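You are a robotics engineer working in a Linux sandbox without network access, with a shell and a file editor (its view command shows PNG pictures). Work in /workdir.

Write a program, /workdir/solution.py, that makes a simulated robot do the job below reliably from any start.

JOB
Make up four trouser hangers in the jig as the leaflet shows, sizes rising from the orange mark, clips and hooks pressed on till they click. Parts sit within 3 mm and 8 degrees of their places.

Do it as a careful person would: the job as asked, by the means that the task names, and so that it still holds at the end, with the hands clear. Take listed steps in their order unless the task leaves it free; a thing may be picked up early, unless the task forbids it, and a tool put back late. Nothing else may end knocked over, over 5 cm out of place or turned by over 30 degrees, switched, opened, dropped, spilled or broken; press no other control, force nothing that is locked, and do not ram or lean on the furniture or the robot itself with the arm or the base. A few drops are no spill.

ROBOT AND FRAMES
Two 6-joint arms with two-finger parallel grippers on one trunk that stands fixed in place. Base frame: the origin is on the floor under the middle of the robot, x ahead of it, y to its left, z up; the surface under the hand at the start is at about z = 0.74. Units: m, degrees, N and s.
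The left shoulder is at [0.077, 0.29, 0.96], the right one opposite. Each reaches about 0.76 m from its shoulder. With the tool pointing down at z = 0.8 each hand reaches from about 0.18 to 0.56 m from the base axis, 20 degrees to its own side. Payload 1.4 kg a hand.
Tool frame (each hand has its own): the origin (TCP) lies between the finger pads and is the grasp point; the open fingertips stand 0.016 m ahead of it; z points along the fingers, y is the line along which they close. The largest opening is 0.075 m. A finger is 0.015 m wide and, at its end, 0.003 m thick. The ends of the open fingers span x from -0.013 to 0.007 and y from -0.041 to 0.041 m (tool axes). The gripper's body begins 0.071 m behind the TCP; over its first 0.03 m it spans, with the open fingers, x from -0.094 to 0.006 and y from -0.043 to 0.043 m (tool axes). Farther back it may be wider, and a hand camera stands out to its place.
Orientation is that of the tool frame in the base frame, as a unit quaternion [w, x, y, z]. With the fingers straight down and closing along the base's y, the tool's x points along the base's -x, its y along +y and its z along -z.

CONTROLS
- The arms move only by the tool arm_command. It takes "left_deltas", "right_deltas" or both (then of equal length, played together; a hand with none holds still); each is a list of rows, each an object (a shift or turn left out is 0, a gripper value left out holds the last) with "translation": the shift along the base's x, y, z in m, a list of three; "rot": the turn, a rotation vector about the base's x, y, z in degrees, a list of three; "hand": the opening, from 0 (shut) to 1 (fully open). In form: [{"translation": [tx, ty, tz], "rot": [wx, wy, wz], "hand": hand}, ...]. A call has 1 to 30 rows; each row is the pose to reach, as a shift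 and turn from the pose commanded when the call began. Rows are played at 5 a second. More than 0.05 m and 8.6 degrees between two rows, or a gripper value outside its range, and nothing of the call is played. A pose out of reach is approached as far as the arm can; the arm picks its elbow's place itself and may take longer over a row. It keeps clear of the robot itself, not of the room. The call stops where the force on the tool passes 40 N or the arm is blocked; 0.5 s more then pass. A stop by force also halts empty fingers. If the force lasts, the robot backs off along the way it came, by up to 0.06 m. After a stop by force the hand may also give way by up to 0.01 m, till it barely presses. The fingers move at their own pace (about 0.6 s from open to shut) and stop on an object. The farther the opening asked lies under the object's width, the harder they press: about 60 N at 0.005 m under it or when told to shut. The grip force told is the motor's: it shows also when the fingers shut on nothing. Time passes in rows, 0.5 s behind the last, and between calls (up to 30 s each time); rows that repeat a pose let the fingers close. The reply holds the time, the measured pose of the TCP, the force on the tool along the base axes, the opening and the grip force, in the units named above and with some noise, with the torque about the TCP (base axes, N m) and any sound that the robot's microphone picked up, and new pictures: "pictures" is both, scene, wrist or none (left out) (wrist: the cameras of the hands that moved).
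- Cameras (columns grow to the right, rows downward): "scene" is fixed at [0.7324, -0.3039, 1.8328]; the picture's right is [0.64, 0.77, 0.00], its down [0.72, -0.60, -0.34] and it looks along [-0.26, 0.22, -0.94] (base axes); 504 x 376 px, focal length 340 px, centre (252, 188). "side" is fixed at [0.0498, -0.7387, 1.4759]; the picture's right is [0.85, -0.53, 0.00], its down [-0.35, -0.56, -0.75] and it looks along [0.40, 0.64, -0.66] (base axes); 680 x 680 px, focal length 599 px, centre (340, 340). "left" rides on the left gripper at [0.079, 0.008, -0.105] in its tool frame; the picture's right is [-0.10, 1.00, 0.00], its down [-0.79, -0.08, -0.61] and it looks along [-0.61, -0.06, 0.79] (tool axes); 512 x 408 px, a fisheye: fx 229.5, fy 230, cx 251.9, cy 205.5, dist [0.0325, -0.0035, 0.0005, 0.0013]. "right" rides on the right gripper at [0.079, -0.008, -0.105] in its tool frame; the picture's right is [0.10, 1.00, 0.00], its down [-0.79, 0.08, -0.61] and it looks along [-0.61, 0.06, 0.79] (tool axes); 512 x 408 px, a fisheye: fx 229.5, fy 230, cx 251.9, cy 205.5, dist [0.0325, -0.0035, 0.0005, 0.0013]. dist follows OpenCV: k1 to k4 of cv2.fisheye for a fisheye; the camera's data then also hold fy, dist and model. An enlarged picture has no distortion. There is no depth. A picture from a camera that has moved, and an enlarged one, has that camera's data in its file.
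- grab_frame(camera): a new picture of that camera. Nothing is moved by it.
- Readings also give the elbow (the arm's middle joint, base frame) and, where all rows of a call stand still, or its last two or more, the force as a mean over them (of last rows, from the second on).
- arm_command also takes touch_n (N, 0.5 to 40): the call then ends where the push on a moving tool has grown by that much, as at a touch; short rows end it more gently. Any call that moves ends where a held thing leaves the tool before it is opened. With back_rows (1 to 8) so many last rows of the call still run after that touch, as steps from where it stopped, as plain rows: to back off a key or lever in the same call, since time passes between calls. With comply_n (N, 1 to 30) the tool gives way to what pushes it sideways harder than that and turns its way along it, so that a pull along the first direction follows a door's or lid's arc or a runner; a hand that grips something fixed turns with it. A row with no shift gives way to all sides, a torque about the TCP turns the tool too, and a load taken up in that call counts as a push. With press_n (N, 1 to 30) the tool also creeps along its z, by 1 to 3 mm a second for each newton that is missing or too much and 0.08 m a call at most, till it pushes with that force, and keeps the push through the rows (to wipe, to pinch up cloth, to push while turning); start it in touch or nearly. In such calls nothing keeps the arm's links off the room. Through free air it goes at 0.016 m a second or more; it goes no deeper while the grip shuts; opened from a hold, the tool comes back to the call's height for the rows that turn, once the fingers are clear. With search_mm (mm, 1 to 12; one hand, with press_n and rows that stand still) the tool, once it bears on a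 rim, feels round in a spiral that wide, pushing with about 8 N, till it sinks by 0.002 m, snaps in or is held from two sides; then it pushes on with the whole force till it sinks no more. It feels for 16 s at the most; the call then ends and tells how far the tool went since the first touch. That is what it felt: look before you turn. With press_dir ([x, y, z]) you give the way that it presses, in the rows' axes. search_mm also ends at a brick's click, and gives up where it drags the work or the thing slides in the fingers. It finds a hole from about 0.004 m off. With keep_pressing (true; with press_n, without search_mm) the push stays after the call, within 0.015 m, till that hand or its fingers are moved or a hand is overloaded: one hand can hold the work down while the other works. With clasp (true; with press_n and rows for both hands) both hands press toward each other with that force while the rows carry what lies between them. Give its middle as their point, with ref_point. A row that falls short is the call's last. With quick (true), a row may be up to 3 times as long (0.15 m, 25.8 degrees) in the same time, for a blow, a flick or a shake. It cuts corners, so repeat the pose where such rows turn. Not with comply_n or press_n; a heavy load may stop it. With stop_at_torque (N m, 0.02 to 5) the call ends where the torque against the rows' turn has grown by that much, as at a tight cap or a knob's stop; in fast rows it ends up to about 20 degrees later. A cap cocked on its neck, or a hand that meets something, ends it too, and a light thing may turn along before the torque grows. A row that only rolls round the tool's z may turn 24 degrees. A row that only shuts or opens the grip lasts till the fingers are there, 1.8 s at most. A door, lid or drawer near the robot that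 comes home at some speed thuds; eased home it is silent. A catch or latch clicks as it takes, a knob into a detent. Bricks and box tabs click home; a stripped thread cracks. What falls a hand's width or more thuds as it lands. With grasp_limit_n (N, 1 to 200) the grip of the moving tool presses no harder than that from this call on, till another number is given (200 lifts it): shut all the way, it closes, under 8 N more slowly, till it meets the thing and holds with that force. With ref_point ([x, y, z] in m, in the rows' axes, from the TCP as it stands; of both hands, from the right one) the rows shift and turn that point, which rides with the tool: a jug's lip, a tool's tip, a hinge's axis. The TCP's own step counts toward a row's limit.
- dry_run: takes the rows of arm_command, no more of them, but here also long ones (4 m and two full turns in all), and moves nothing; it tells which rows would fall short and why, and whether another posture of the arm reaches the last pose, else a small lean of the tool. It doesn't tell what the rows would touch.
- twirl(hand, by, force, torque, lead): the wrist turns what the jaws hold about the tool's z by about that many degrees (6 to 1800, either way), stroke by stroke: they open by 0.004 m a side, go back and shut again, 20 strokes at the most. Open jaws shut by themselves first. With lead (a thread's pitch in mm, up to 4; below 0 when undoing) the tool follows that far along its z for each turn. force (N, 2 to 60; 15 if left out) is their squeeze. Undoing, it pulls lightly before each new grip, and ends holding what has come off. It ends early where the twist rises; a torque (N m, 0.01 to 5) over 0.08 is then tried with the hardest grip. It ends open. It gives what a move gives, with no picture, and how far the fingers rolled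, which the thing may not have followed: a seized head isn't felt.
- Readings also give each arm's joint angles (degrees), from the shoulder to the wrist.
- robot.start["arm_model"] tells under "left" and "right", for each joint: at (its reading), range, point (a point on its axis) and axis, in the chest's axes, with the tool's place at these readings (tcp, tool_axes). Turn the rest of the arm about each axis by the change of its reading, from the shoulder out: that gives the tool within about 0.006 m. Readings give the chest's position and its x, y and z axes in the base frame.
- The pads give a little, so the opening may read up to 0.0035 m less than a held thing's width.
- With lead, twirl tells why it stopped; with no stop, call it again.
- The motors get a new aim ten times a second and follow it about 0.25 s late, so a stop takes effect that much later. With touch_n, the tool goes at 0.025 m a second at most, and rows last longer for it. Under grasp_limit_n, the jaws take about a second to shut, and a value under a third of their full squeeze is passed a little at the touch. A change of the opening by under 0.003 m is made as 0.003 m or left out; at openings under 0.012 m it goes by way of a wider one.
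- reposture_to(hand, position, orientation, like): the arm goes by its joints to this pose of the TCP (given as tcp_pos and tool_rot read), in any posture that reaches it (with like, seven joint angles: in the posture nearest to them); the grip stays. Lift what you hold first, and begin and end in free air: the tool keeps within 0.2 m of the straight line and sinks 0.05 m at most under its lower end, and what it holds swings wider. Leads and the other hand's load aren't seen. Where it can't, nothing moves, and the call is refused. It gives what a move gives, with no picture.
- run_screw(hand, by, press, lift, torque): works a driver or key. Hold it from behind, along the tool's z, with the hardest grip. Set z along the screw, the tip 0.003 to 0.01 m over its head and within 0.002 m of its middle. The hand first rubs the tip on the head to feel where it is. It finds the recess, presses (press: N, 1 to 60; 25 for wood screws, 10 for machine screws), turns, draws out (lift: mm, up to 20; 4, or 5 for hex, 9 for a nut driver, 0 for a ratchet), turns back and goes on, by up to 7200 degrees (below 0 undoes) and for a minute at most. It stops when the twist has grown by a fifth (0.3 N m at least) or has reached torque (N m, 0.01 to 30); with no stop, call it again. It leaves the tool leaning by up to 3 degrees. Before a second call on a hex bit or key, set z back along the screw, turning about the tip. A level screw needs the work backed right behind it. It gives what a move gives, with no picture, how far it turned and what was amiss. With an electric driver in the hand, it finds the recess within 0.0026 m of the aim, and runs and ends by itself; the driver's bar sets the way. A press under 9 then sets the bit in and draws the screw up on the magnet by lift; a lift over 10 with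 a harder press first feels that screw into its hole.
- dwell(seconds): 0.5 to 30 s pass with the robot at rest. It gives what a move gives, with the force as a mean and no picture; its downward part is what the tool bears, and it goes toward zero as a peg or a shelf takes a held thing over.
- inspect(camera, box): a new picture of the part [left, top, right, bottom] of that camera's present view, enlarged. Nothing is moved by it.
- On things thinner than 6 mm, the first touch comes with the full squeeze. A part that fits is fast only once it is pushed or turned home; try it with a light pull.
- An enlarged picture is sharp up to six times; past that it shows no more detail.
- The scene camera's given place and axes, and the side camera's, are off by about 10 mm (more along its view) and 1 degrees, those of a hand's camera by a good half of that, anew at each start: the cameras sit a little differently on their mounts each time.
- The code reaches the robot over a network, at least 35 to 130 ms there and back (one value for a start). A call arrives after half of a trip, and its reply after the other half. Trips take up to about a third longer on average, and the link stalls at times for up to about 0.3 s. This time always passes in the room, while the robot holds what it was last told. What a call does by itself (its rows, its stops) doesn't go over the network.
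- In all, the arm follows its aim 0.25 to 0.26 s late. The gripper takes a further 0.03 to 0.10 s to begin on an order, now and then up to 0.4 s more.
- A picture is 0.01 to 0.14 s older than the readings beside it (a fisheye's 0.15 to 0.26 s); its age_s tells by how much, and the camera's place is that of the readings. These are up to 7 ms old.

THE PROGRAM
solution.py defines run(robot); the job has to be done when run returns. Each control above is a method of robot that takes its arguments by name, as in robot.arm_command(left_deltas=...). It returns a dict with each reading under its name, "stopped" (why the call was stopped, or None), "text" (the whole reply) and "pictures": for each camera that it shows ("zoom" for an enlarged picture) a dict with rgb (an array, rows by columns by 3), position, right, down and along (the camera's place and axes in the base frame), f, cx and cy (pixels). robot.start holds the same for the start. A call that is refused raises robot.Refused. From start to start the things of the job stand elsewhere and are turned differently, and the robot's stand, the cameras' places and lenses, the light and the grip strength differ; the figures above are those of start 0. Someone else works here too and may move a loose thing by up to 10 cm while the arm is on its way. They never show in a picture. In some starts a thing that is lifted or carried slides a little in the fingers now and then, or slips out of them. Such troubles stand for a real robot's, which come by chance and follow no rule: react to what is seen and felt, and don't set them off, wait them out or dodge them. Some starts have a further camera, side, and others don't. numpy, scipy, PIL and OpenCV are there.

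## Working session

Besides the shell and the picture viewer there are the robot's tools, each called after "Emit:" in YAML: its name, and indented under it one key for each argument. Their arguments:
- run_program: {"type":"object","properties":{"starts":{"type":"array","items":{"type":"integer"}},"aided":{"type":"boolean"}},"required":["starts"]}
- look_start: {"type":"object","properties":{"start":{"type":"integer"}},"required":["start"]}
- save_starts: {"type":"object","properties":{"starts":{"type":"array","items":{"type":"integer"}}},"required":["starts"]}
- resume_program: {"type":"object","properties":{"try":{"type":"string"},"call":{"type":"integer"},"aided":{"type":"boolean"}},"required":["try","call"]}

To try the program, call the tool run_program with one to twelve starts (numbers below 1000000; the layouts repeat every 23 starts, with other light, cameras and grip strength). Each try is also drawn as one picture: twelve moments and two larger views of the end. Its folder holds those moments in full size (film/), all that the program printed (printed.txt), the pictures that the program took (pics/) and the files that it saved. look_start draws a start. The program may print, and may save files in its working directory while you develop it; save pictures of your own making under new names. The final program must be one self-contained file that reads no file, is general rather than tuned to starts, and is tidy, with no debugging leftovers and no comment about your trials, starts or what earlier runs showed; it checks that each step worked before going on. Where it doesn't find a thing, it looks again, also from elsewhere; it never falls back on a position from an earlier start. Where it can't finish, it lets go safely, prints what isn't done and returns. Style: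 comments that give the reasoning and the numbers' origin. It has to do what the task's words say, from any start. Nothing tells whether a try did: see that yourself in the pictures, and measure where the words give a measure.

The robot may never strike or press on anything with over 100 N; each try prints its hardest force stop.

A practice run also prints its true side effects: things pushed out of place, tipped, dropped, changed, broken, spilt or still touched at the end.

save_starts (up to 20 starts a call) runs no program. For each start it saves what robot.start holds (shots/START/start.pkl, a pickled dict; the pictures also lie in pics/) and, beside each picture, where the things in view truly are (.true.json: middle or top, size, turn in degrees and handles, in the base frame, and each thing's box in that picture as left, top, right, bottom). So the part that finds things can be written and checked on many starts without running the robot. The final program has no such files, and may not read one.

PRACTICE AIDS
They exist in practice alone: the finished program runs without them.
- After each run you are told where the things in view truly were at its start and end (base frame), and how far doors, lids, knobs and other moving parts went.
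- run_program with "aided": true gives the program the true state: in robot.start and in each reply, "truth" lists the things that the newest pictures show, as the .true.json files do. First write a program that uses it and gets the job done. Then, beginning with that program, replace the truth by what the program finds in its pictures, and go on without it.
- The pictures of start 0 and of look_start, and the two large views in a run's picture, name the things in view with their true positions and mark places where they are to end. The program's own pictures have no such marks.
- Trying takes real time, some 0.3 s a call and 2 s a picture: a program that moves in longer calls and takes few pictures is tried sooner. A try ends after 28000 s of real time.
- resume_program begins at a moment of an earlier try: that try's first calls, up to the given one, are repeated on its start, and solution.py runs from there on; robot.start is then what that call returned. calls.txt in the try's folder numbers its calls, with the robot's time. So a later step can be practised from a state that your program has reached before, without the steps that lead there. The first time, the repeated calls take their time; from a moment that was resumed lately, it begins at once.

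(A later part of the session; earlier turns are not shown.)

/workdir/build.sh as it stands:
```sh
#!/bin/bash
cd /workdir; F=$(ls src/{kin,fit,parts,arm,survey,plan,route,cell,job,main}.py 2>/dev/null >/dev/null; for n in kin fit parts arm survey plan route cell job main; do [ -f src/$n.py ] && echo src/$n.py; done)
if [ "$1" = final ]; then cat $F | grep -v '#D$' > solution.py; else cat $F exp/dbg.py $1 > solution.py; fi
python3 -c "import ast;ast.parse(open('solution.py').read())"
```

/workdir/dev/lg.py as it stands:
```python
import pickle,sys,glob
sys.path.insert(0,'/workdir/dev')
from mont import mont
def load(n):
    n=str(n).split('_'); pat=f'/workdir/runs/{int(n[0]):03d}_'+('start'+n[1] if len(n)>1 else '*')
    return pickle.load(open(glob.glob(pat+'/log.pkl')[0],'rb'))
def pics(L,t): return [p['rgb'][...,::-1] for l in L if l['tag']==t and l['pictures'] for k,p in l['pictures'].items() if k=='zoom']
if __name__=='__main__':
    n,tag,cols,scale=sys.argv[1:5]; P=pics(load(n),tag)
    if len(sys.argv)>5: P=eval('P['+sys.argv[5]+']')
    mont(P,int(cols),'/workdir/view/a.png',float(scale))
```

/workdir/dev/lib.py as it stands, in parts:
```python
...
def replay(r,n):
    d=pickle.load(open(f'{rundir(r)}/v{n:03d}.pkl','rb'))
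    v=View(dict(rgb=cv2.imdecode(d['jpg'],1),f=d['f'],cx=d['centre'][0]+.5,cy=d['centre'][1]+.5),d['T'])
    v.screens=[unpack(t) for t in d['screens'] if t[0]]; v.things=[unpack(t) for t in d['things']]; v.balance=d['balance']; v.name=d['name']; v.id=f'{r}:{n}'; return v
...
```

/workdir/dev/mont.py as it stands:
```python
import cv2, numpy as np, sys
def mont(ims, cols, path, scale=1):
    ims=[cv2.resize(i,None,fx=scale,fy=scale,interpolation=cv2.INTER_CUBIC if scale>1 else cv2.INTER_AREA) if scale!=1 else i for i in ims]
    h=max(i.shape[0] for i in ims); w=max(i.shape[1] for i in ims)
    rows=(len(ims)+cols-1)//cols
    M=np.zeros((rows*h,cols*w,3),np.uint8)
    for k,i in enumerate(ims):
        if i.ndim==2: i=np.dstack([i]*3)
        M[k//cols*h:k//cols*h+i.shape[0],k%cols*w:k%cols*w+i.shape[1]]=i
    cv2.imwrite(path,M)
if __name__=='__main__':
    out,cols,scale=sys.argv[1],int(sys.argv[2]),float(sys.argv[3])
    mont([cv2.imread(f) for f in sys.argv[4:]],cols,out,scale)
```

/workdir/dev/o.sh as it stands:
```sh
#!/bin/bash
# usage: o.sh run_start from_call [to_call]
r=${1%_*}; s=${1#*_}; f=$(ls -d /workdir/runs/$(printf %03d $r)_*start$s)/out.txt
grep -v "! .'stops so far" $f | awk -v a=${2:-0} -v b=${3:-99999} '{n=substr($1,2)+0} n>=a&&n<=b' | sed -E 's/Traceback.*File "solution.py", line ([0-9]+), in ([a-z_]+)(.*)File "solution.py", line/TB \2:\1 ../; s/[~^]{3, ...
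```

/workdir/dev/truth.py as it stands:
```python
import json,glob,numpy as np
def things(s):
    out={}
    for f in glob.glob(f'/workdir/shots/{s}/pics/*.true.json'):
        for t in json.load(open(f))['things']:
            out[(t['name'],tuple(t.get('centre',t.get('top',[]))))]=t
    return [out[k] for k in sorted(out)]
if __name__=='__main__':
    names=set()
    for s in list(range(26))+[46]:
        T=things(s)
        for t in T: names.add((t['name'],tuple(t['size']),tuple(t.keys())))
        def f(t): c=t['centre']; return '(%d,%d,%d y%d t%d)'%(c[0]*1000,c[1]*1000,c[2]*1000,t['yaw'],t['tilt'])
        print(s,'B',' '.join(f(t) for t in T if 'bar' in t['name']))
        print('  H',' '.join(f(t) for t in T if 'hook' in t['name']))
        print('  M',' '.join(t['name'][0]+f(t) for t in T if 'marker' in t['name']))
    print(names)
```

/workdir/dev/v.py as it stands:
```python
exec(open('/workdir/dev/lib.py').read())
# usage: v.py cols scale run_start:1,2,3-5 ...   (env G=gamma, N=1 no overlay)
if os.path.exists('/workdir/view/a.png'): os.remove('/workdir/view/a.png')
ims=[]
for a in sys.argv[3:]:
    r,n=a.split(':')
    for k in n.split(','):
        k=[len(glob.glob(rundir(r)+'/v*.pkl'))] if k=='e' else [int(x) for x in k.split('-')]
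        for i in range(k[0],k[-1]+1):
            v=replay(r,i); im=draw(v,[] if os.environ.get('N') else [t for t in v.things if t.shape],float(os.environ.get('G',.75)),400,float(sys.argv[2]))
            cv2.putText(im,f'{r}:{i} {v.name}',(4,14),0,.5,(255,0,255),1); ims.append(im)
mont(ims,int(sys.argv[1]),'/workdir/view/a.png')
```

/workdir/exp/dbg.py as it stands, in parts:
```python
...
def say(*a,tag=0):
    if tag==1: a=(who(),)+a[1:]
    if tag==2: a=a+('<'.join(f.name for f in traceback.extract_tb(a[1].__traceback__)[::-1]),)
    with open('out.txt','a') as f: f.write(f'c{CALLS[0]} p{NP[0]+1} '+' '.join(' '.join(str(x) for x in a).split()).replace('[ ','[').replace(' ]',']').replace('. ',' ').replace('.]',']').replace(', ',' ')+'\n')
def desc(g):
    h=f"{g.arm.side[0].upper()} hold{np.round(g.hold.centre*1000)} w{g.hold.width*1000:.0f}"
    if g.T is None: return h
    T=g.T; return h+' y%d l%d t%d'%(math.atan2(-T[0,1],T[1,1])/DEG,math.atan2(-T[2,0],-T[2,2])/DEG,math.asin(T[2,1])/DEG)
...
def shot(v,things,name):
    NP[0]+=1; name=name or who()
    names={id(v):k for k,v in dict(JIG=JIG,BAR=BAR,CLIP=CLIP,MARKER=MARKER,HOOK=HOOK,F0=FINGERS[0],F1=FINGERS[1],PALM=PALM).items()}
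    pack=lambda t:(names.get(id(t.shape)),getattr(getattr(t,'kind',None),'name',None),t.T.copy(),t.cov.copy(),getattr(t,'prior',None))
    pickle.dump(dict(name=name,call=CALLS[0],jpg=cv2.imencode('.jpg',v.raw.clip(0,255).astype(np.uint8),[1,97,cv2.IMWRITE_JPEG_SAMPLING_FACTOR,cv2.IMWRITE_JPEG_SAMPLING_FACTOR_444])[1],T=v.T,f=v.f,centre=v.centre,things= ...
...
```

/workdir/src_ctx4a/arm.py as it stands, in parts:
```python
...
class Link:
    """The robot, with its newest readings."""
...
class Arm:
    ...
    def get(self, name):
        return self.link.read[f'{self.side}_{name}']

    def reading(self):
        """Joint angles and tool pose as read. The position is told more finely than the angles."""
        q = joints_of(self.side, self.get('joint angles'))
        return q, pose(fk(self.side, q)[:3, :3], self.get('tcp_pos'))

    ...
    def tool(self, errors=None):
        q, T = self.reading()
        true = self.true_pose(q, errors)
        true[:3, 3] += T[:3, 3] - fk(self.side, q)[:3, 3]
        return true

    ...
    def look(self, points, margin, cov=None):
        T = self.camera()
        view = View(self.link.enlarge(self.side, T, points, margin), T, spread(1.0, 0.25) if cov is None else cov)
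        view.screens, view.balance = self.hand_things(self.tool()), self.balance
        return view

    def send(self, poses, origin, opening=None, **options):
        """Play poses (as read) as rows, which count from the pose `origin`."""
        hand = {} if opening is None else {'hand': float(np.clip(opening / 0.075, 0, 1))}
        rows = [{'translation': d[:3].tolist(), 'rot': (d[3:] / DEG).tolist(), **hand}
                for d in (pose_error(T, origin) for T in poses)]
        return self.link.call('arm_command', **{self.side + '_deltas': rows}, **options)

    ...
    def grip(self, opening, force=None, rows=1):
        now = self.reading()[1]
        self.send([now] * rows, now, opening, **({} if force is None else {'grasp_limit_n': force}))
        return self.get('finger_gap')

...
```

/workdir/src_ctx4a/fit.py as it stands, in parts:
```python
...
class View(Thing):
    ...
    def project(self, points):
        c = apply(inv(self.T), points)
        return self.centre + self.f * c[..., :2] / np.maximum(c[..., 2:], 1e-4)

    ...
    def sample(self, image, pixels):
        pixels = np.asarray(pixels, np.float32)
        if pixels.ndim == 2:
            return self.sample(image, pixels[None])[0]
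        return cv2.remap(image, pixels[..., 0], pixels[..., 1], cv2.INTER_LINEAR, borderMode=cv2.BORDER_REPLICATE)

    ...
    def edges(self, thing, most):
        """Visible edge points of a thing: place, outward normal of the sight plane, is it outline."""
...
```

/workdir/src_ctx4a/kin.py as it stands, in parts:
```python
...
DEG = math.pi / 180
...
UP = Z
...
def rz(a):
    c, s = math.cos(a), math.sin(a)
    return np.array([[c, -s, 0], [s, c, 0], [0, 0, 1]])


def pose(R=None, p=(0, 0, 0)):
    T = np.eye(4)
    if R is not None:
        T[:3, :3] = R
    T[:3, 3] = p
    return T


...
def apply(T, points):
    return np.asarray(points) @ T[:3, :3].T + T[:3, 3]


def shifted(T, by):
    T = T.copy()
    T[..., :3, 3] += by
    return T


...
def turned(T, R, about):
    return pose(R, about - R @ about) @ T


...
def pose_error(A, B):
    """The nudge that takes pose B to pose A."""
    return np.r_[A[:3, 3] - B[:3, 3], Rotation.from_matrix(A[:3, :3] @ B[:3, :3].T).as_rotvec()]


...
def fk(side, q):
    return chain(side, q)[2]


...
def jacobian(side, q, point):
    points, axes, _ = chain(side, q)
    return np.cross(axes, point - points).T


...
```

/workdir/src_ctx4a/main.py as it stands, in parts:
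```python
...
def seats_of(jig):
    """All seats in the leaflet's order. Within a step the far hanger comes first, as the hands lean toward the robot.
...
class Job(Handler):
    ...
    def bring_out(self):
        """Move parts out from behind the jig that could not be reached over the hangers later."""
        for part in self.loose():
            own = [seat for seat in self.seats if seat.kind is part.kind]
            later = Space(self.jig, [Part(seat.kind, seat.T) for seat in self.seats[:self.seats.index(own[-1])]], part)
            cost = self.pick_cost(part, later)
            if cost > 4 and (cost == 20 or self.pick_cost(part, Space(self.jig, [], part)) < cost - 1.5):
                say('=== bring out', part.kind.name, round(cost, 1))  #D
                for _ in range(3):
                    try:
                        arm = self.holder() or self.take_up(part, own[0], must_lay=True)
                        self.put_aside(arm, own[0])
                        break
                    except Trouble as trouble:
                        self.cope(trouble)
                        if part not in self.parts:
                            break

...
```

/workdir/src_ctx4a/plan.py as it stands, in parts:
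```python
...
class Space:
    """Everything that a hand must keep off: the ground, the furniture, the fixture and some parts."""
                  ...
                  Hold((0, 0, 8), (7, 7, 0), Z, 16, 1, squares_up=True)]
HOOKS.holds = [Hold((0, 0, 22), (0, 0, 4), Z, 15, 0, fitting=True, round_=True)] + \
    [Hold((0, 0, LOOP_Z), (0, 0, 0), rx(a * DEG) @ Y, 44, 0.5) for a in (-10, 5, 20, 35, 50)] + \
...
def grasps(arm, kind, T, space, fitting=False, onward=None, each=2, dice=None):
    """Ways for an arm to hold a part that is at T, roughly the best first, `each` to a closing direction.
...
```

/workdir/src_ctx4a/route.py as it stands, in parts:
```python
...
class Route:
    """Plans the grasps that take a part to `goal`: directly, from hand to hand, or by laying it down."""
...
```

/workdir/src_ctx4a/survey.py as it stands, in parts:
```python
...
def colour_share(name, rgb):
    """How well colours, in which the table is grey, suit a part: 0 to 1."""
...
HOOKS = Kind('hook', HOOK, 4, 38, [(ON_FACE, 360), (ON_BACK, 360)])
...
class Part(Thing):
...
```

View /workdir/view/a.png

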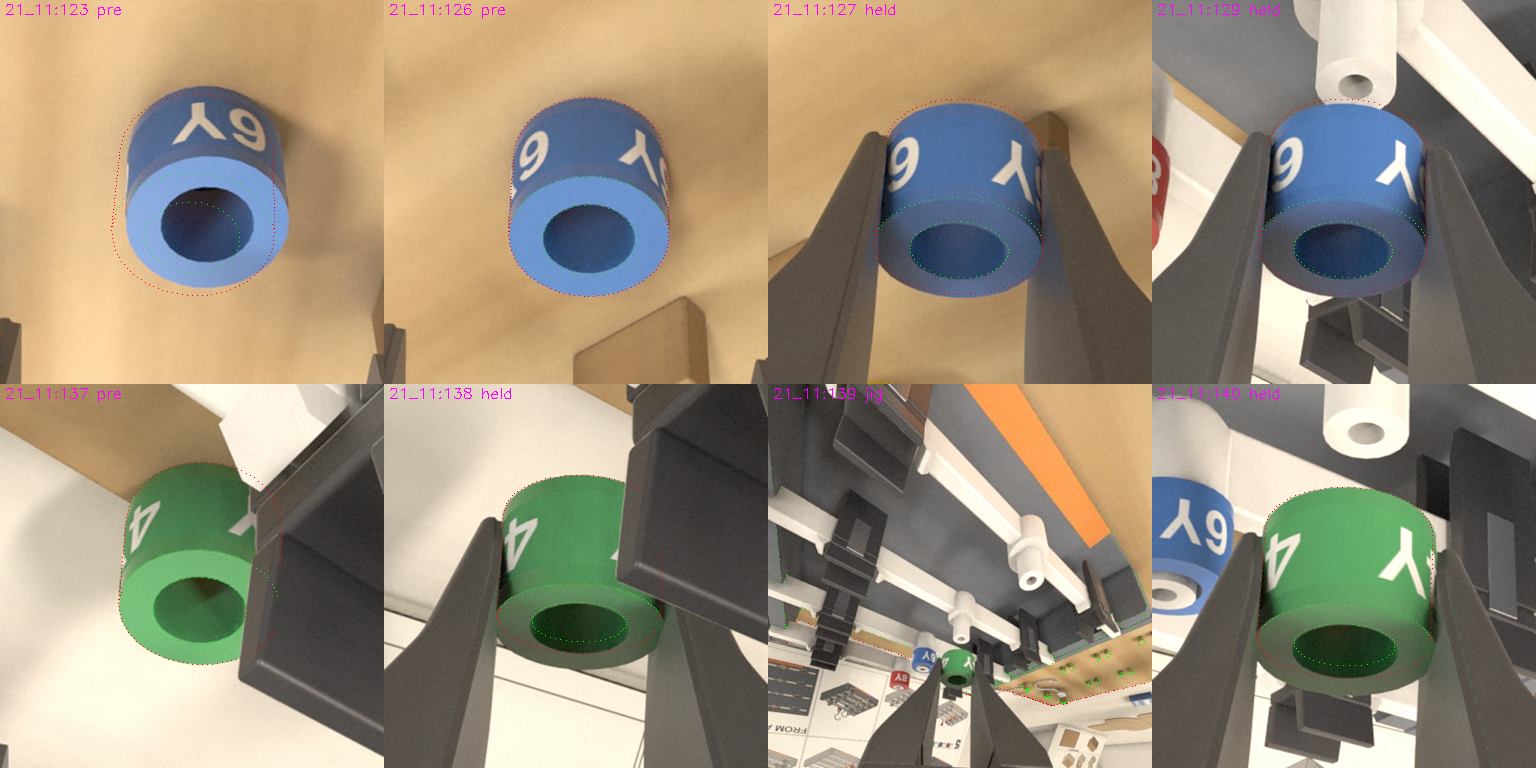

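```bash
cd /workdir && cat > dev/st.py <<'E'
# summary of runs: python3 dev/st.py 21 [22 ...]   (env V=1: per seat hops)
import sys,glob,re,os,collections
H=collections.defaultdict(list)
for r in sys.argv[1:]:
  a=r.split('_')
  for d in sorted(glob.glob(f'/workdir/runs/{int(a[0]):03d}_*start{a[1] if a[1:] else "*"}'),key=lambda d:int(d.split('start')[-1])):
    if not os.path.exists(d+'/out.txt'): print(d,'no log'); continue
    L=open(d+'/out.txt').read().split('\n'); seat='ready'; n=0; out=[]; tr=[]; s=int(d.split('start')[-1]); last=None
    for l in L:
        w=l.split(' ',2)
        if len(w)<3: continue
        t=w[2]
        if t.startswith('===') or t.startswith('END'):
            if n: k=[x for x in('bar','clip','marker','hook') if x in seat][0]; out.append(k[0]+str(n)); H[k].append(n)
            seat=t[4:]; n=0
        n+=t.startswith('hop')
        if t.startswith(('TROUBLE','CRASH','nopath','=== bring','NOTE')) or (t.startswith('!') and "['heard: snap']" not in t and "! ['stops so" not in t and "snap' 'stops" not in t):
            t=re.sub(r'<advance<fill|<take_up|TROUBLE |the commanded pose.*','',t)
            if t.startswith('CRASH'): t='CRASH '+re.sub(r'[~^]{3,}','',t)[-260:]
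            else: t=t[:110]
            if t==last: tr[-1]+='+'
            else: tr.append(f'   {w[0]} {w[1]} [{seat}] {t}')
            last=t
    print(f'{int(a[0])}_{s} (L{s%23})',re.sub(r'(?<=\d) ?([bcmh])(?=\d)',lambda m:' '+m[1],' '.join(out)),'|',L[-2][:60]); print('\n'.join(tr[:int(os.environ.get('M',12))]),end='\n' if tr else '')
for k,v in H.items(): print(k,len(v),'first %.2f'%(sum(x==1 for x in v)/len(v)),'mean %.1f'%(sum(v)/len(v)),end=' | ')
E
python3 dev/st.py 21; echo; cat > dev/m1.py <<'E'
exec(open('/workdir/dev/lib.py').read())
for n in (126,127,140,121):
    v=replay('21_11',n); t=v.things[0]
    P,o,ol,ids=v.edges(t,260); u=v.project(P); nn=o@v.T[:3,:2]; nn/=np.linalg.norm(nn,axis=1)[:,None]
    print(n,t.kind.name,v.balance,v.grain,'px/mm',v.f/np.linalg.norm(t.T[:3,3]-v.T[:3,3])/1000, v.size)
    for k in np.nonzero(ol)[0][::max(1,ol.sum()//4)]:
        line=u[k]+np.arange(-8,9,2)[:,None]*nn[k]; c=v.sample(v.rgb,line)
        print(u[k].round(),np.round(colour_share(t.kind.name,c*v.balance),1),c[1].round(),c[-2].round())
E
python3 dev/m1.py
```

```text
21_8 (L8) b1 b1 b1 b1 c2 c1 c1 c1 c1 c1 c1 c1 m2 m2 m13 m7 | c808 p172 END real 1239 s cpu 101 s
   c651 p131 [green marker] a green marker does not go in thread<fit
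   c757 p148 [hook 4] a held part can neither be fitted nor laid down advance<fill++++++++++++++++++++++
21_11 (L11) b1 b1 b1 b1 c1 c1 c1 c1 c1 c2 c1 c1 m1 m14 m5 m1 h4 h2 h3 h11 | c1096 p197 END real 1680 s cpu 124 s
   c136 p40 [left clip 4] a clip is not where it was take_up+
   c543 p124 [blue marker] a blue marker is not where it was pick
   c654 p131 [blue marker] a blue marker does not go in thread<fit
   c868 p168 [hook 3] the hook 3 has not clicked fit
   c902 p174 [hook 3] ! ['heard: pop' 'stops so far: 1']++
bar 8 first 1.00 mean 1.0 | clip 16 first 0.88 mean 1.1 | marker 8 first 0.25 mean 5.6 | hook 4 first 0.00 mean 5.0 | 
126 blue marker [0.92 1.   1.15] 0.5040041387081147 px/mm 8.846386516249543 [512 512]
[172. 209.] [0.  0.6 0.5 0.  0.  0.  0.  0.  0. ] [ 70.  85. 121.] [178. 142.  97.]
[183. 357.] [1. 1. 1. 1. 0. 0. 0. 0. 0.] [ 84. 127. 194.] [190. 144.  88.]
[187. 168.] [0.1 0.  0.  0.  0.  0.  0.  0.  0. ] [ 89.  92. 116.] [187. 149. 104.]
[371. 189.] [0.1 0.  0.  0.  0.  0.  0.  0.  0. ] [63. 59. 68.] [135. 100.  62.]
[286. 394.] [1. 1. 1. 1. 0. 0. 0. 0. 0.] [ 87. 130. 197.] [185. 141.  87.]
127 blue marker [0.92 1.   1.15] 0.507174301147461 px/mm 9.553918471186083 [512 512]
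[147. 268.] [0. 0. 0. 0. 0. 0. 0. 0. 0.] [10. 11. 15.] [65. 54. 43.]
[326. 379.] [0.7 0.7 0.6 0.7 0.6 0.1 0.  0.  0. ] [ 58.  73. 103.] [137. 105.  75.]
[367. 335.] [1.  1.  0.6 0.2 0.  0.  0.  0.  0. ] [43. 58. 83.] [45. 48. 56.]
[289. 135.] [0.7 0.  0.  0.  0.  0.  0.  0.  0. ] [100.  94.  99.] [140. 103.  64.]
[262. 391.] [0.8 0.7 0.7 0.9 0.9 0.8 0.  0.  0. ] [ 67.  85. 123.] [133. 112.  98.]
140 green marker [0.92 1.   1.15] 0.5823100090026856 px/mm 10.00146408513862 [512 512]
[216. 141.] [1. 1. 1. 1. 0. 0. 0. 0. 0.] [ 64. 137.  73.] [254. 236. 209.]
[156. 364.] [0. 0. 0. 0. 0. 0. 0. 0. 0.] [66. 65. 50.] [62. 62. 48.]
[246. 137.] [1.  1.  1.  1.  0.2 0.  0.  0.  0. ] [ 68. 145.  77.] [253. 235. 210.]
[372. 311.] [1.  1.  1.  1.  1.  1.  1.  0.9 0.6] [20. 37. 19.] [19. 26. 14.]
[150. 358.] [0. 0. 0. 0. 0. 0. 0. 0. 0.] [62. 65. 49.] [60. 61. 48.]
121 red marker [0.92 1.   1.15] 0.5459209561347962 px/mm 8.973585338174676 [512 512]
[165. 182.] [1.  1.  1.  1.  0.3 0.  0.  0.  0. ] [162.  73.  60.] [155. 128.  94.]
[154. 356.] [1.  1.  1.  1.  0.6 0.  0.  0.  0. ] [171.  57.  46.] [212. 194. 170.]
[217. 146.] [1.  1.  1.  1.  0.6 0.  0.  0.  0. ] [153.  46.  36.] [178. 169. 153.]
[365. 246.] [1. 1. 1. 1. 1. 0. 0. 0. 0.] [170.  47.  37.] [195. 177. 156.]
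[213. 396.] [1.  1.  1.  1.  0.6 0.  0.  0.  0. ] [173.  58.  47.] [213. 195. 169.]
```

```bash
cd /workdir && ls runs/021_start11 | grep -v pkl; grep -E "^ *(89[4-9]|90[0-4]|81[4-9]|82[0-2])\b" runs/021_start11/calls.txt | cut -c1-260; W=170 dev/o.sh 21_11 965 981;  W=170 dev/o.sh 21_11 1000 1096 | grep -v hop; python3 dev/v.py 4 0.75 21_11:156,157,158,165,166,167,193,194
```

```text
calls.txt
film
film.png
out.txt
pics
printed.txt
solution.py
814 1136.2 s arm_command
815 1137.2 s arm_command
816 1138.2 s arm_command
817 1139.2 s arm_command
818 1140.1 s arm_command
819 1141.1 s arm_command
820 1142.9 s arm_command
821 1143.9 s arm_command
822 1145.9 s arm_command
894 1256.9 s arm_command
895 1257.9 s arm_command
896 1258.8 s arm_command
897 1259.8 s arm_command
898 1260.8 s arm_command
899 1261.8 s arm_command
900 1262.8 s arm_command
901 1263.7 s arm_command
902 1266.0 s arm_command
903 1267.0 s arm_command
904 1269.0 s arm_command
c970 p186 hop [0.2 -1.4 0] [0.2 -2.5 0.1] -8.0 [-0.9 -0.9 0.7]
c971 p186 down [0.6 -1.5 2.6 -0 -0.1 -0] [-1.6 -2.4 1.0]
c972 p186 press 4 [-0.3 -0.2 -1.5] [0.3 0.5 4.5]
c973 p186 press 8 [-1.5 0.4 -2.7] [0.1 -0.5 5.5]
c974 p186 press 12 [-1.4 0.7 -3.9] [-0.7 -0.2 9.0]
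c975 p186 press 16 [-2 1 -4.9] [0.1 0.8 13.9]
c976 p186 press 20 [-2.3 1.3 -5.7] [1.6 2.9 17.5]
c977 p186 ! ['heard: snap' 'stops so far: 1']
c977 p186 press 24 [-2.4 1.5 -7.1] [2.0 3.9 19.5]
c978 p186 ! ['heard: pop' 'stops so far: 1']
c981 p186 after hook [63 63] [0.4 -0.7 1.4] [-0.1 0.3 1.2]
c981 p187 seated True 1.6 1.2 1
c981 p187 === hook 1
c1001 p191 held hook [65 63] [-0.4 1.4 -0.2] [-4.4 -1.3 0.6]
c1001 p192 step fit 1.6 R hold[0 0 22] w15 y136 l-33 t-1
c1005 p192 jig right 0.61 [0.5 0.6 -1 0.2 -0.2 -0] 2
c1006 p193 held hook [69 72] [0.1 -0.3 -0.1] [0.6 0.3 0.2]
c1007 p194 target bar [93 93] [-0.3 0 0] [-0 -0 -0.1]
c1083 p195 down [1 -1.7 2 -0.2 -0.3 0.1] [0.2 -0.3 0.7]
c1084 p195 press 4 [-0.6 0.6 -1.7] [-0.4 -0.6 3.6]
c1085 p195 press 8 [-1.1 0.9 -2.9] [0.7 -1.5 5.0]
c1086 p195 press 12 [-1.6 2 -4.1] [0.8 1.7 11.1]
c1087 p195 press 16 [-1.7 2.7 -4.7] [1.0 2.0 12.4]
c1088 p195 press 20 [-1.8 2.7 -5.4] [1.8 3.0 16.4]
c1089 p195 press 24 [-1.9 3 -6.3] [1.7 3.7 19.1]
c1090 p195 ! ['heard: snap' 'stops so far: 1']
c1090 p195 press 28 [-1.9 3.5 -7.2] [2.5 1.7 21.1]
c1091 p195 ! ['heard: pop' 'stops so far: 1']
c1094 p195 after hook [65 66] [-0.6 -1.7 0.6] [-0.3 0.1 0.5]
c1094 p196 seated True 1.9 0.6 1
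c1096 p197 END real 1680 s cpu 124 s
```

View /workdir/view/a.png

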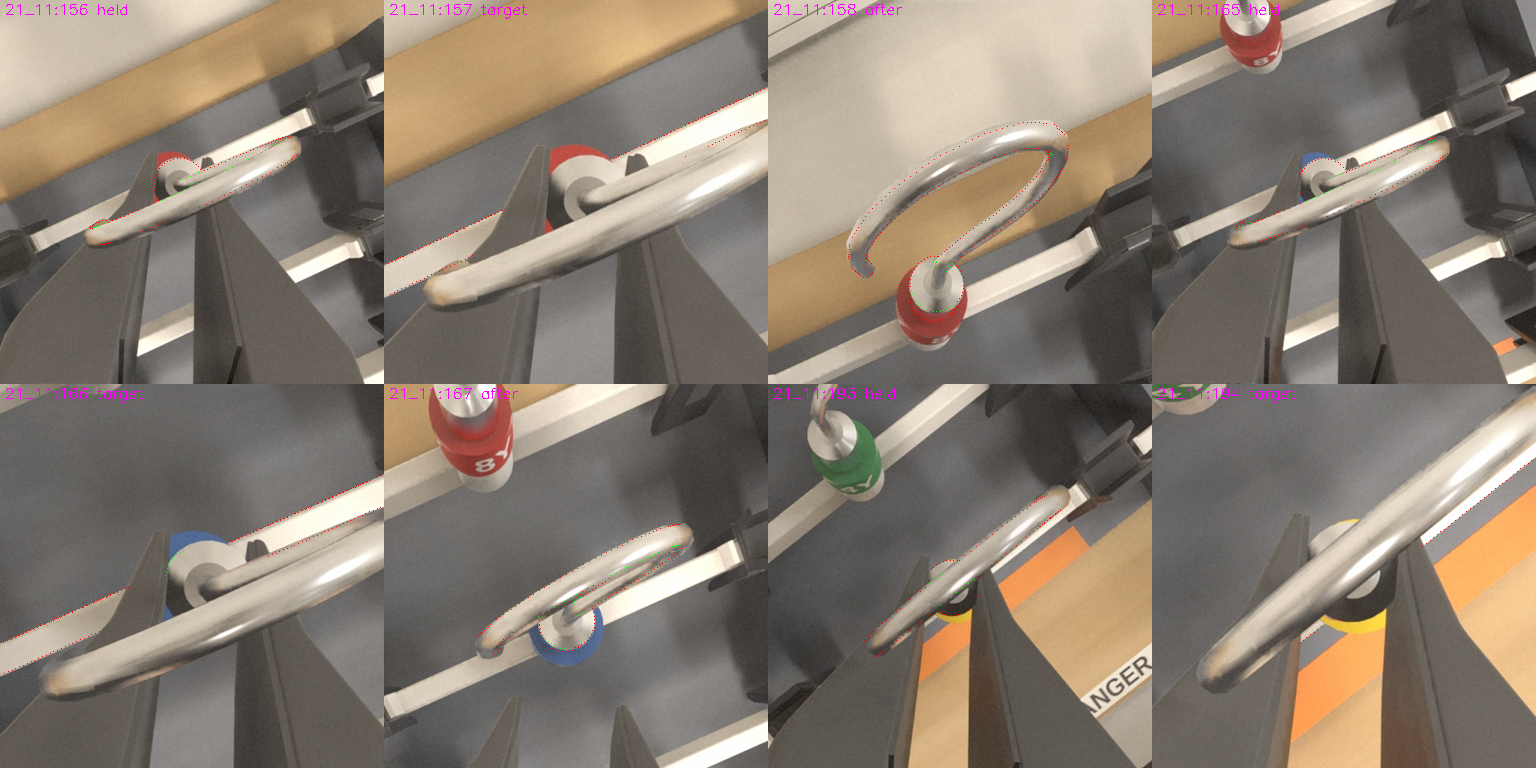

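```bash
cd /workdir && cat > exp/pop.py <<'E'
def main(robot):
    robot.start.setdefault('pictures',{})
    for s in('left','right','scene'): robot.start['pictures'][s]=robot.grab_frame(camera=s)['pictures'][s]
    link=Link(robot); arm=Arm(link,'right')
    q,origin=arm.reading(); point=np.array([-.004,0,.016])
    give=jacobian('right',q,apply(origin,point)).T@-UP/arm.STIFFNESS
    say('start',arm.get('wrist_force'),arm.get('wrist_torque'),give/DEG*4)
    last=fk('right',q)
    for k in range(1,9):
        T=fk('right',q-4*k*give); arm.send([T]*2,last); last=T
        say('back',k,pose_error(arm.reading()[1],origin)*U,arm.get('wrist_force'),arm.get('wrist_torque'))
E
./build.sh exp/pop.py
```

```text
(no output)
```

Emit:
resume_program:
  try: "021_start11"
  call: 977

```text
start 11: the program ran to its end; ended at 1395 s after 11 calls; force stops 0; side effects: th hook0 is still touched; picture: runs/022_start11/film.png
truly, at the start (base frame, m): hanger bar middle [0.285, 0.305, 0.768], turned -90.0 degrees; yellow size marker middle [0.437, -0.391, 0.757], turned 5.0 degrees; hanger bar middle [0.337, 0.305, 0.768], turned -90.0 degrees; green size marker middle [0.576, -0.042, 0.757], turned -105.0 degrees; hanger bar middle [0.389, 0.305, 0.768], turned -90.0 degrees; blue size marker middle [0.341, -0.282, 0.757], turned 177.0 degrees; hanger bar middle [0.441, 0.305, 0.768], turned -90.0 degrees; red size marker middle [0.529, -0.217, 0.757], turned -122.0 degrees; trouser clip middle [0.28, -0.045, 0.758], turned -144.0 degrees; trouser clip middle [0.272, -0.149, 0.758], turned 88.0 degrees; swivel hook middle [0.575, 0.269, 0.751], turned -148.0 degrees; trouser clip middle [0.262, -0.289, 0.758], turned -179.0 degrees; trouser clip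 middle [0.415, -0.161, 0.758], turned -165.0 degrees; swivel hook middle [0.229, 0.288, 0.749], turned 133.0 degrees; trouser clip middle [0.404, -0.273, 0.758], turned 121.0 degrees; trouser clip middle [0.527, -0.382, 0.758], turned 106.0 degrees
truly, at the end (base frame, m): hanger bar middle [0.339, 0.015, 0.808], turned -90.0 degrees; yellow size marker middle [0.339, 0.014, 0.818], turned 5.0 degrees; hanger bar middle [0.4, 0.015, 0.808], turned -90.0 degrees; green size marker middle [0.4, 0.014, 0.818], turned -107.0 degrees; hanger bar middle [0.459, 0.015, 0.808], turned -90.0 degrees; blue size marker middle [0.459, 0.015, 0.818], turned -82.0 degrees; hanger bar middle [0.52, 0.015, 0.808], turned -90.0 degrees; red size marker middle [0.52, 0.015, 0.818], turned -76.0 degrees; trouser clip middle [0.52, -0.06, 0.795], turned -90.0 degrees; trouser clip middle [0.339, -0.06, 0.795], turned -90.0 degrees; swivel hook middle [0.401, 0.013, 0.877], turned -89.0 degrees; trouser clip middle [0.339, 0.09, 0.795], turned -90.0 degrees; trouser clip middle [0.459, -0.06, 0.795], turned -90.0 degrees; swivel hook middle [0.459, 0.015, 0.862], turned -91.0 degrees; trouser clip middle [0.52, 0.09, 0.795], turned 90.0 degrees; trouser clip middle [0.459, 0.09, 0.795], turned 90.0 degrees
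```

```bash
cd /workdir; cat runs/022*/out.txt | cut -c1-400
```

```text
c0 p1 start [1.9 3.0 19.8] [-0.26 -0.07 -0.02] [0 0.2 0.1 -0.2 -2.1 0.1]
c1 p1 back 1 [0 -0.1 1.1 -0 -0.1 0] [1.0 3.0 16.3] [-0.24 -0.03 -0.11]
c2 p1 back 2 [-0.4 0.4 1.8 -0.2 -0.1 0] [0.5 1.1 12.5] [-0.05 -0.05 -0.01]
c3 p1 back 3 [-0.9 -0.1 3.4 -0.4 -0.1 0] [1.9 3.1 7.4] [-0.33 -0.02 -0.1]
c4 p1 ! ['heard: pop']
c4 p1 back 4 [-1.2 -0.2 4.6 -0.6 -0.3 0] [-0.1 -2.3 3.0] [-0.06 -0.07 -0.02]
c5 p1 back 5 [-1.5 -0.3 6.7 -0.2 -0.8 -0.1] [1.1 1.7 1.7] [-0.06 -0.04 -0.01]
c6 p1 back 6 [-1.4 -0.2 10 -1 -0.9 0.1] [-0.4 -1.2 0.0] [-0.02 -0.03 0.01]
c7 p1 back 7 [0.7 -1.1 16.3 -1.7 -2.7 0.1] [0.8 2.4 -0.4] [-0.01 0.01 -0.04]
c8 p1 back 8 [3.2 -2.8 22.5 -2.4 -4.4 0.1] [-0.5 1.0 -1.2] [0.04 -0.02 0.02]
c8 p1 END real 1296 s cpu 2 s
```

```bash
cd /workdir && cat > exp/pop.py <<'E'
def main(robot):
    robot.start.setdefault('pictures',{})
    for s in('left','right','scene'): robot.start['pictures'][s]=robot.grab_frame(camera=s)['pictures'][s]
    link=Link(robot); arm=Arm(link,'right')
    q,origin=arm.reading(); point=np.array([-.004,0,.016])
    give=jacobian('right',q,apply(origin,point)).T@-UP/arm.STIFFNESS
    def rep(n): say(n,pose_error(arm.reading()[1],origin)*U,arm.get('wrist_force'),arm.get('wrist_torque'),arm.get('finger_gap'))
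    def pic(n): shot(arm.look(arm.tool()[:3,3],.05),[],n)
    rep('start'); pic('a')
    arm.grip(.018); rep('open'); pic('b')
    last=fk('right',q)
    for k in range(1,6):
        T=fk('right',q-4*k*give); arm.send([T]*2,last); last=T; rep(k)
    pic('c')
    arm.grip(0,10); rep('regrip')
    T=arm.tool(); c=apply(T,(0.0005,0,.0085))
    arm.line(turned(T,rz(-15*DEG),c)); rep('turn'); pic('d')
    arm.line(shifted(arm.tool(),.008*UP)); rep('lift'); pic('e')
E
./build.sh exp/pop.py
```

```text
(no output)
```

Emit:
resume_program:
  try: "021_start11"
  call: 977

```text
start 11: the program ran to its end; ended at 1399 s after 17 calls; force stops 0; side effects: th hook0 is still touched; picture: runs/023_start11/film.png
truly, at the start (base frame, m): hanger bar middle [0.285, 0.305, 0.768], turned -90.0 degrees; yellow size marker middle [0.437, -0.391, 0.757], turned 5.0 degrees; hanger bar middle [0.337, 0.305, 0.768], turned -90.0 degrees; green size marker middle [0.576, -0.042, 0.757], turned -105.0 degrees; hanger bar middle [0.389, 0.305, 0.768], turned -90.0 degrees; blue size marker middle [0.341, -0.282, 0.757], turned 177.0 degrees; hanger bar middle [0.441, 0.305, 0.768], turned -90.0 degrees; red size marker middle [0.529, -0.217, 0.757], turned -122.0 degrees; trouser clip middle [0.28, -0.045, 0.758], turned -144.0 degrees; trouser clip middle [0.272, -0.149, 0.758], turned 88.0 degrees; swivel hook middle [0.575, 0.269, 0.751], turned -148.0 degrees; trouser clip middle [0.262, -0.289, 0.758], turned -179.0 degrees; trouser clip middle [0.415, -0.161, 0.758], turned -165.0 degrees; swivel hook middle [0.229, 0.288, 0.749], turned 133.0 degrees; trouser clip middle [0.404, -0.273, 0.758], turned 121.0 degrees; trouser clip middle [0.527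, -0.382, 0.758], turned 106.0 degrees
truly, at the end (base frame, m): hanger bar middle [0.339, 0.015, 0.808], turned -90.0 degrees; yellow size marker middle [0.339, 0.014, 0.818], turned 5.0 degrees; hanger bar middle [0.397, 0.016, 0.816], turned -90.0 degrees; green size marker middle [0.396, 0.017, 0.826], turned -124.0 degrees; hanger bar middle [0.459, 0.015, 0.808], turned -90.0 degrees; blue size marker middle [0.459, 0.015, 0.818], turned -82.0 degrees; hanger bar middle [0.52, 0.015, 0.808], turned -90.0 degrees; red size marker middle [0.52, 0.015, 0.818], turned -76.0 degrees; trouser clip middle [0.52, -0.06, 0.795], turned -90.0 degrees; trouser clip middle [0.339, -0.06, 0.795], turned -90.0 degrees; swivel hook middle [0.392, 0.018, 0.868], turned -90.0 degrees; trouser clip middle [0.339, 0.09, 0.795], turned -90.0 degrees; trouser clip middle [0.459, -0.06, 0.795], turned -90.0 degrees; swivel hook middle [0.459, 0.015, 0.862], turned -91.0 degrees; trouser clip middle [0.52, 0.09, 0.795], turned 90.0 degrees; trouser clip middle [0.459, 0.09, 0.795], turned 90.0 degrees
```

```bash
cd /workdir; cat runs/023*/out.txt | cut -c1-400; python3 dev/v.py 5 0.55 23_11:1-5
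```

```text
c0 p1 start [0 0 0 0 0 0] [1.9 3.0 19.8] [-0.26 -0.07 -0.02] 0.0134
c2 p2 open [-2.4 -0.4 -1.4 -0.2 1 0.3] [-0.3 0.5 20.1] [-0.19 0.09 -0.04] 0.0195
c4 p3 1 [-2.3 -0.4 -0.3 -0.3 1 0.2] [0.9 2.8 16.7] [-0.15 0.13 -0.04] 0.0195
c5 p3 2 [-2.7 -0.1 0.7 -0.4 0.8 0.2] [-0.1 0.4 12.0] [-0.11 0.08 0.0] 0.0195
c6 p3 3 [-2.7 -0.4 1.7 -0.5 0.6 0.2] [0.8 1.6 9.7] [-0.06 0.11 0.02] 0.0195
c7 p3 4 [-3.3 -0.4 3 -0.5 0.4 0.2] [0.5 1.9 4.6] [-0.06 0.01 0.01] 0.0192
c8 p3 5 [-3.6 0 5.1 -0.4 0.1 -0.1] [-0.1 0.7 1.8] [-0.04 -0.03 0.01] 0.0186
c10 p4 regrip [-3 0.3 5.6 -0.3 0 0.1] [0.3 0.7 0.0] [-0.06 -0.06 0.01] 0.0166
c11 p4 turn [-1.3 2.4 5.8 0.1 -0.4 -15.1] [0.9 -1.4 0.7] [0.03 -0.04 0.0] 0.016
c13 p5 lift [-2.9 2.6 10.3 0 0.4 -15.3] [0.1 -2.3 -1.1] [-0.04 -0.08 -0.03] 0.0144
c14 p6 END real 28 s cpu 1 s
```

View /workdir/view/a.png

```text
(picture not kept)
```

```bash
cd /workdir && cat dev/p3.py | head -40 && sed -i 's/Hold((0, 0, 22), (0, 0, 4), Z, 15/Hold((0, 0, 25.5), (0, 0, 1), Z, 15/' src/plan.py && cat > dev/p4.py <<'E'
exec(open('/workdir/dev/lib.py').read())
def say(*a,**k): pass
exec(''.join(open('/workdir/exp/dbg.py').read().partition('def desc')[1:]).split('_call=')[0])
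def mkarms():
    A=[]
    for s in('left','right'):
        a=Arm.__new__(Arm); a.side=s; a.errors=np.zeros(21); a.load=None; A.append(a)
    return A
if __name__=='__main__':
  arms=mkarms()
  for jx,jy in((.38,-.085),(.48,.065),(.53,.115),(.53,.015)):
    J=pose(None,(jx,jy,.749)); S=seats_of(J)
    for i in range(16,20):
        sp=Space(J,[Part(s.kind,s.T) for s in S[:i]]); r=Route(arms,HOOKS,S[i].T,sp,[],np.random.default_rng(0))
        print(jx,jy,S[i].name)
        for a in arms:
            G=list(grasps(a,HOOKS,S[i].T,sp,fitting=True,each=4))
            print('   ',a.side[0],len(G),' '.join('%s:%.1f'%(''.join(desc(g).split()[-3:-1]),g.cost) for g in sorted(G,key=lambda g:g.cost)[::max(1,len(G)//9)]))
E
python3 dev/p4.py
```

```text
__name__='x'; exec(open('/workdir/dev/p1.py').read())
dice=np.random.default_rng(0)
for s in eval(sys.argv[1]):
    J,P=layout(s); o=''; t0=time.time(); job=Job(R_); job.jig,job.parts,job.seats=J,P,seats_of(J)
    for p in P:
        own=[x for x in job.seats if x.kind is p.kind]
        cost=job.pick_cost(p,Space(J,[Part(x.kind,x.T) for x in job.seats[:job.seats.index(own[-1])]],p))
        if cost>4 and(cost==20 or job.pick_cost(p,Space(J,[],p))<cost-1.5):
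            r=job.route(p,own[0]); st=r.first_grasp(p.T,must_lay=True); o+=' out:'+p.kind.name[:2]+'%.0f'%st.cost
            if st.what: p.T=come_to_rest(p.kind,r.by_table(st.grasp).place,J)
    for n,seat in enumerate(job.seats):
        o+=' |'*(n%4==0); C=[p for p in job.loose() if p.kind is seat.kind]
        if not C: o+=' none'; continue
        p=min(C,key=lambda p:job.pick_cost(p,job.space(p))); o+=' '
        for k in range(3):
            r=job.route(p,seat); st=r.first_grasp(p.T)
            if not st.what: o+='FAIL'; break
            o+=st.grasp.arm.side[0].upper()+{'fit':'','pass':'p','lay':'~'}[st.what]+'%.0f'%st.cost
            if st.what!='lay': break
            p.T=come_to_rest(p.kind,r.by_table(st.grasp).place,J)
        p.T=seat.T; seat.part=p
    print(s,o,'t',round(time.time()-t0),flush=True)
0.38 -0.085 hook 4
    l 11 y-75l35:0.3 y-90l40:0.4 y-75l49:0.5 y-90l55:0.6 y-105l49:0.8 y-75l65:1.0 y-15l65:1.0 y-105l65:1.0 y-90l70:1.2 y74l-29:1.2 y-165l-25:1.2
    r 20 y74l20:0.0 y104l20:0.0 y74l35:0.2 y104l5:0.2 y-75l-5:0.2 y74l5:0.3 y74l49:0.5 y104l49:0.5 y-90l-25:0.7 y-15l65:1.0
0.38 -0.085 hook 3
    l 16 y-75l29:0.1 y-90l29:0.1 y-105l35:0.2 y-90l45:0.4 y-75l45:0.4 y-105l49:0.5 y-105l20:0.7 y-165l-25:0.7 y-90l59:0.8 y-75l59:0.8 y-75l14:0.9 y0l65:1.0 y-105l65:1.0 y-15l65:1.0 y74l-20:1.2 y-150l-29:1.4
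    r 21 y74l14:0.0 y104l14:0.0 y74l29:0.1 y104l29:0.1 y104l0:0.1 y-75l-5:0.2 y89l45:0.4 y-75l-20:0.5 y-90l-20:0.7 y-90l-5:0.9 y-15l65:1.0
0.38 -0.085 hook 2
    l 17 y-75l20:0.0 y-90l20:0.0 y-105l25:0.0 y-90l35:0.2 y-75l35:0.2 y-105l40:0.3 y-105l10:0.3 y-90l49:0.5 y-75l49:0.5 y-105l55:0.6 y-90l5:0.8 y-75l65:1.0 y-165l-25:1.0 y-150l-29:1.4 y0l65:1.6 y-15l65:1.7 y14l70:2.0
    r 22 y74l14:0.0 y104l14:0.0 y89l29:0.1 y74l0:0.1 y104l0:0.1 y74l45:0.4 y104l-14:0.4 y-75l14:0.6 y-90l-25:1.0 y164l-20:1.4 y-15l65:1.7
0.38 -0.085 hook 1
    l 13 y-105l14:0.0 y-90l14:0.0 y-75l14:0.0 y-105l29:0.1 y-90l29:0.1 y-75l29:0.1 y-105l0:0.3 y-105l45:0.4 y-90l45:0.4 y-75l45:0.4 y-90l0:0.4 y-75l0:0.5 y179l-20:1.7
    r 17 y74l14:0.0 y89l14:0.0 y104l14:0.0 y74l29:0.1 y89l29:0.1 y104l29:0.1 y74l0:0.1 y89l0:0.1 y104l0:0.1 y-75l-10:0.3 y74l-14:0.4 y89l-14:0.4 y104l-14:0.4 y-75l-25:0.6 y-75l5:0.7 y164l-20:1.5 y-90l-29:1.6
0.48 0.065 hook 4
    l 6 y-75l45:0.4 y-75l59:0.8 y-15l65:1.0 y-90l55:1.0 y-90l70:1.3 y89l-29:1.5
    r 3 y74l55:0.8 y-15l65:1.2 y89l65:1.4
0.48 0.065 hook 3
    l 19 y-75l29:0.1 y-75l45:0.4 y89l-10:0.5 y-105l35:0.6 y-90l14:0.7 y-105l20:0.8 y-90l59:0.8 y74l-25:0.9 y-15l65:1.0 y-105l65:1.4
    r 7 y74l40:0.4 y89l49:0.6 y74l55:0.6 y0l65:1.0 y89l65:1.0 y-15l65:1.0 y104l65:1.5
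0.48 0.065 hook 2
    l 21 y-75l14:0.0 y-105l20:0.0 y-90l29:0.1 y-105l5:0.1 y74l-5:0.2 y-90l45:0.4 y-75l0:0.5 y74l-20:0.5 y-150l-29:0.8 y0l65:1.0 y14l70:1.2
    r 14 y74l29:0.1 y89l35:0.2 y74l45:0.4 y104l40:0.4 y89l49:0.5 y104l55:0.7 y-75l-20:0.7 y74l59:0.8 y0l65:1.0 y89l65:1.0 y-15l65:1.0 y164l-20:1.1 y14l70:1.2 y149l-29:1.4
0.48 0.065 hook 1
    l 21 y-105l14:0.0 y-75l14:0.0 y-90l29:0.1 y-105l0:0.1 y74l5:0.1 y74l-10:0.2 y-90l45:0.4 y74l-25:0.6 y-150l-29:0.8 y-15l65:1.0 y14l70:1.2
    r 18 y74l20:0.0 y104l25:0.1 y89l40:0.3 y74l49:0.5 y89l10:0.5 y89l55:0.6 y149l-29:0.9 y74l65:1.0 y-75l-20:1.1
0.53 0.115 hook 4
    l 3 y-75l55:0.9 y-15l65:1.0 y104l-29:1.7
    r 0 
0.53 0.115 hook 3
    l 8 y-75l35:0.3 y-75l49:0.5 y-90l45:0.7 y-90l59:1.0 y0l65:1.0 y-75l65:1.0 y-15l65:1.0 y89l-20:1.0
    r 3 y74l59:0.9 y0l65:1.1 y89l70:1.5
0.53 0.115 hook 2
    l 22 y-75l20:0.0 y-75l35:0.2 y89l-5:0.2 y-90l10:0.2 y-105l35:0.3 y74l-10:0.4 y-75l49:0.5 y-75l5:0.5 y-90l55:0.6 y74l-25:0.7 y-15l65:1.0
    r 8 y74l45:0.5 y89l55:0.7 y74l59:0.8 y0l65:1.0 y14l70:1.2 y89l70:1.2 y-15l65:1.3 y104l65:1.6
0.53 0.115 hook 1
    l 23 y74l14:0.0 y-90l14:0.0 y-105l29:0.1 y-75l29:0.1 y-105l0:0.1 y-75l0:0.1 y74l29:0.3 y-105l45:0.4 y-75l45:0.4 y89l-25:0.6 y-15l65:1.0 y14l70:1.2
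    r 13 y74l35:0.2 y89l40:0.3 y74l49:0.5 y104l49:0.6 y89l55:0.6 y0l65:1.0 y74l65:1.0 y104l65:1.0 y-15l65:1.1 y14l70:1.2 y89l70:1.2 y164l-29:1.3 y-75l-20:1.3
0.53 0.015 hook 4
    l 2 y-15l65:1.0 y-75l59:1.1
    r 2 y-15l65:1.1 y74l65:1.2
0.53 0.015 hook 3
    l 8 y-75l45:0.5 y-75l59:0.8 y-90l55:0.9 y0l65:1.0 y-15l65:1.0 y-90l70:1.2 y-150l-29:1.4 y89l-29:1.5
    r 5 y74l49:0.5 y0l65:1.0 y74l65:1.0 y-15l65:1.0 y89l59:1.0
0.53 0.015 hook 2
    l 16 y-75l29:0.1 y-90l35:0.3 y-75l45:0.4 y-90l49:0.5 y-105l40:0.7 y-75l59:0.8 y-150l-29:0.8 y-90l20:0.9 y-105l55:0.9 y74l-14:0.9 y0l65:1.0 y-90l65:1.0 y-15l65:1.0 y74l-29:1.1 y14l70:1.2 y89l-20:1.2
    r 13 y74l35:0.2 y89l40:0.3 y74l49:0.5 y89l55:0.6 y104l49:0.9 y0l65:1.0 y74l65:1.0 y-15l65:1.0 y149l-29:1.0 y104l65:1.2 y14l70:1.2 y89l70:1.2 y-75l-25:1.2
0.53 0.015 hook 1
    l 19 y-75l20:0.0 y-105l25:0.1 y-90l35:0.2 y-105l10:0.2 y74l-14:0.4 y-90l49:0.5 y-75l5:0.6 y74l-29:0.8 y0l65:1.0 y14l70:1.2
    r 19 y74l25:0.0 y104l29:0.1 y89l40:0.3 y104l14:0.3 y-75l-20:0.5 y74l10:0.6 y89l55:0.6 y149l-29:0.8 y-15l65:1.0 y164l-29:1.7
```

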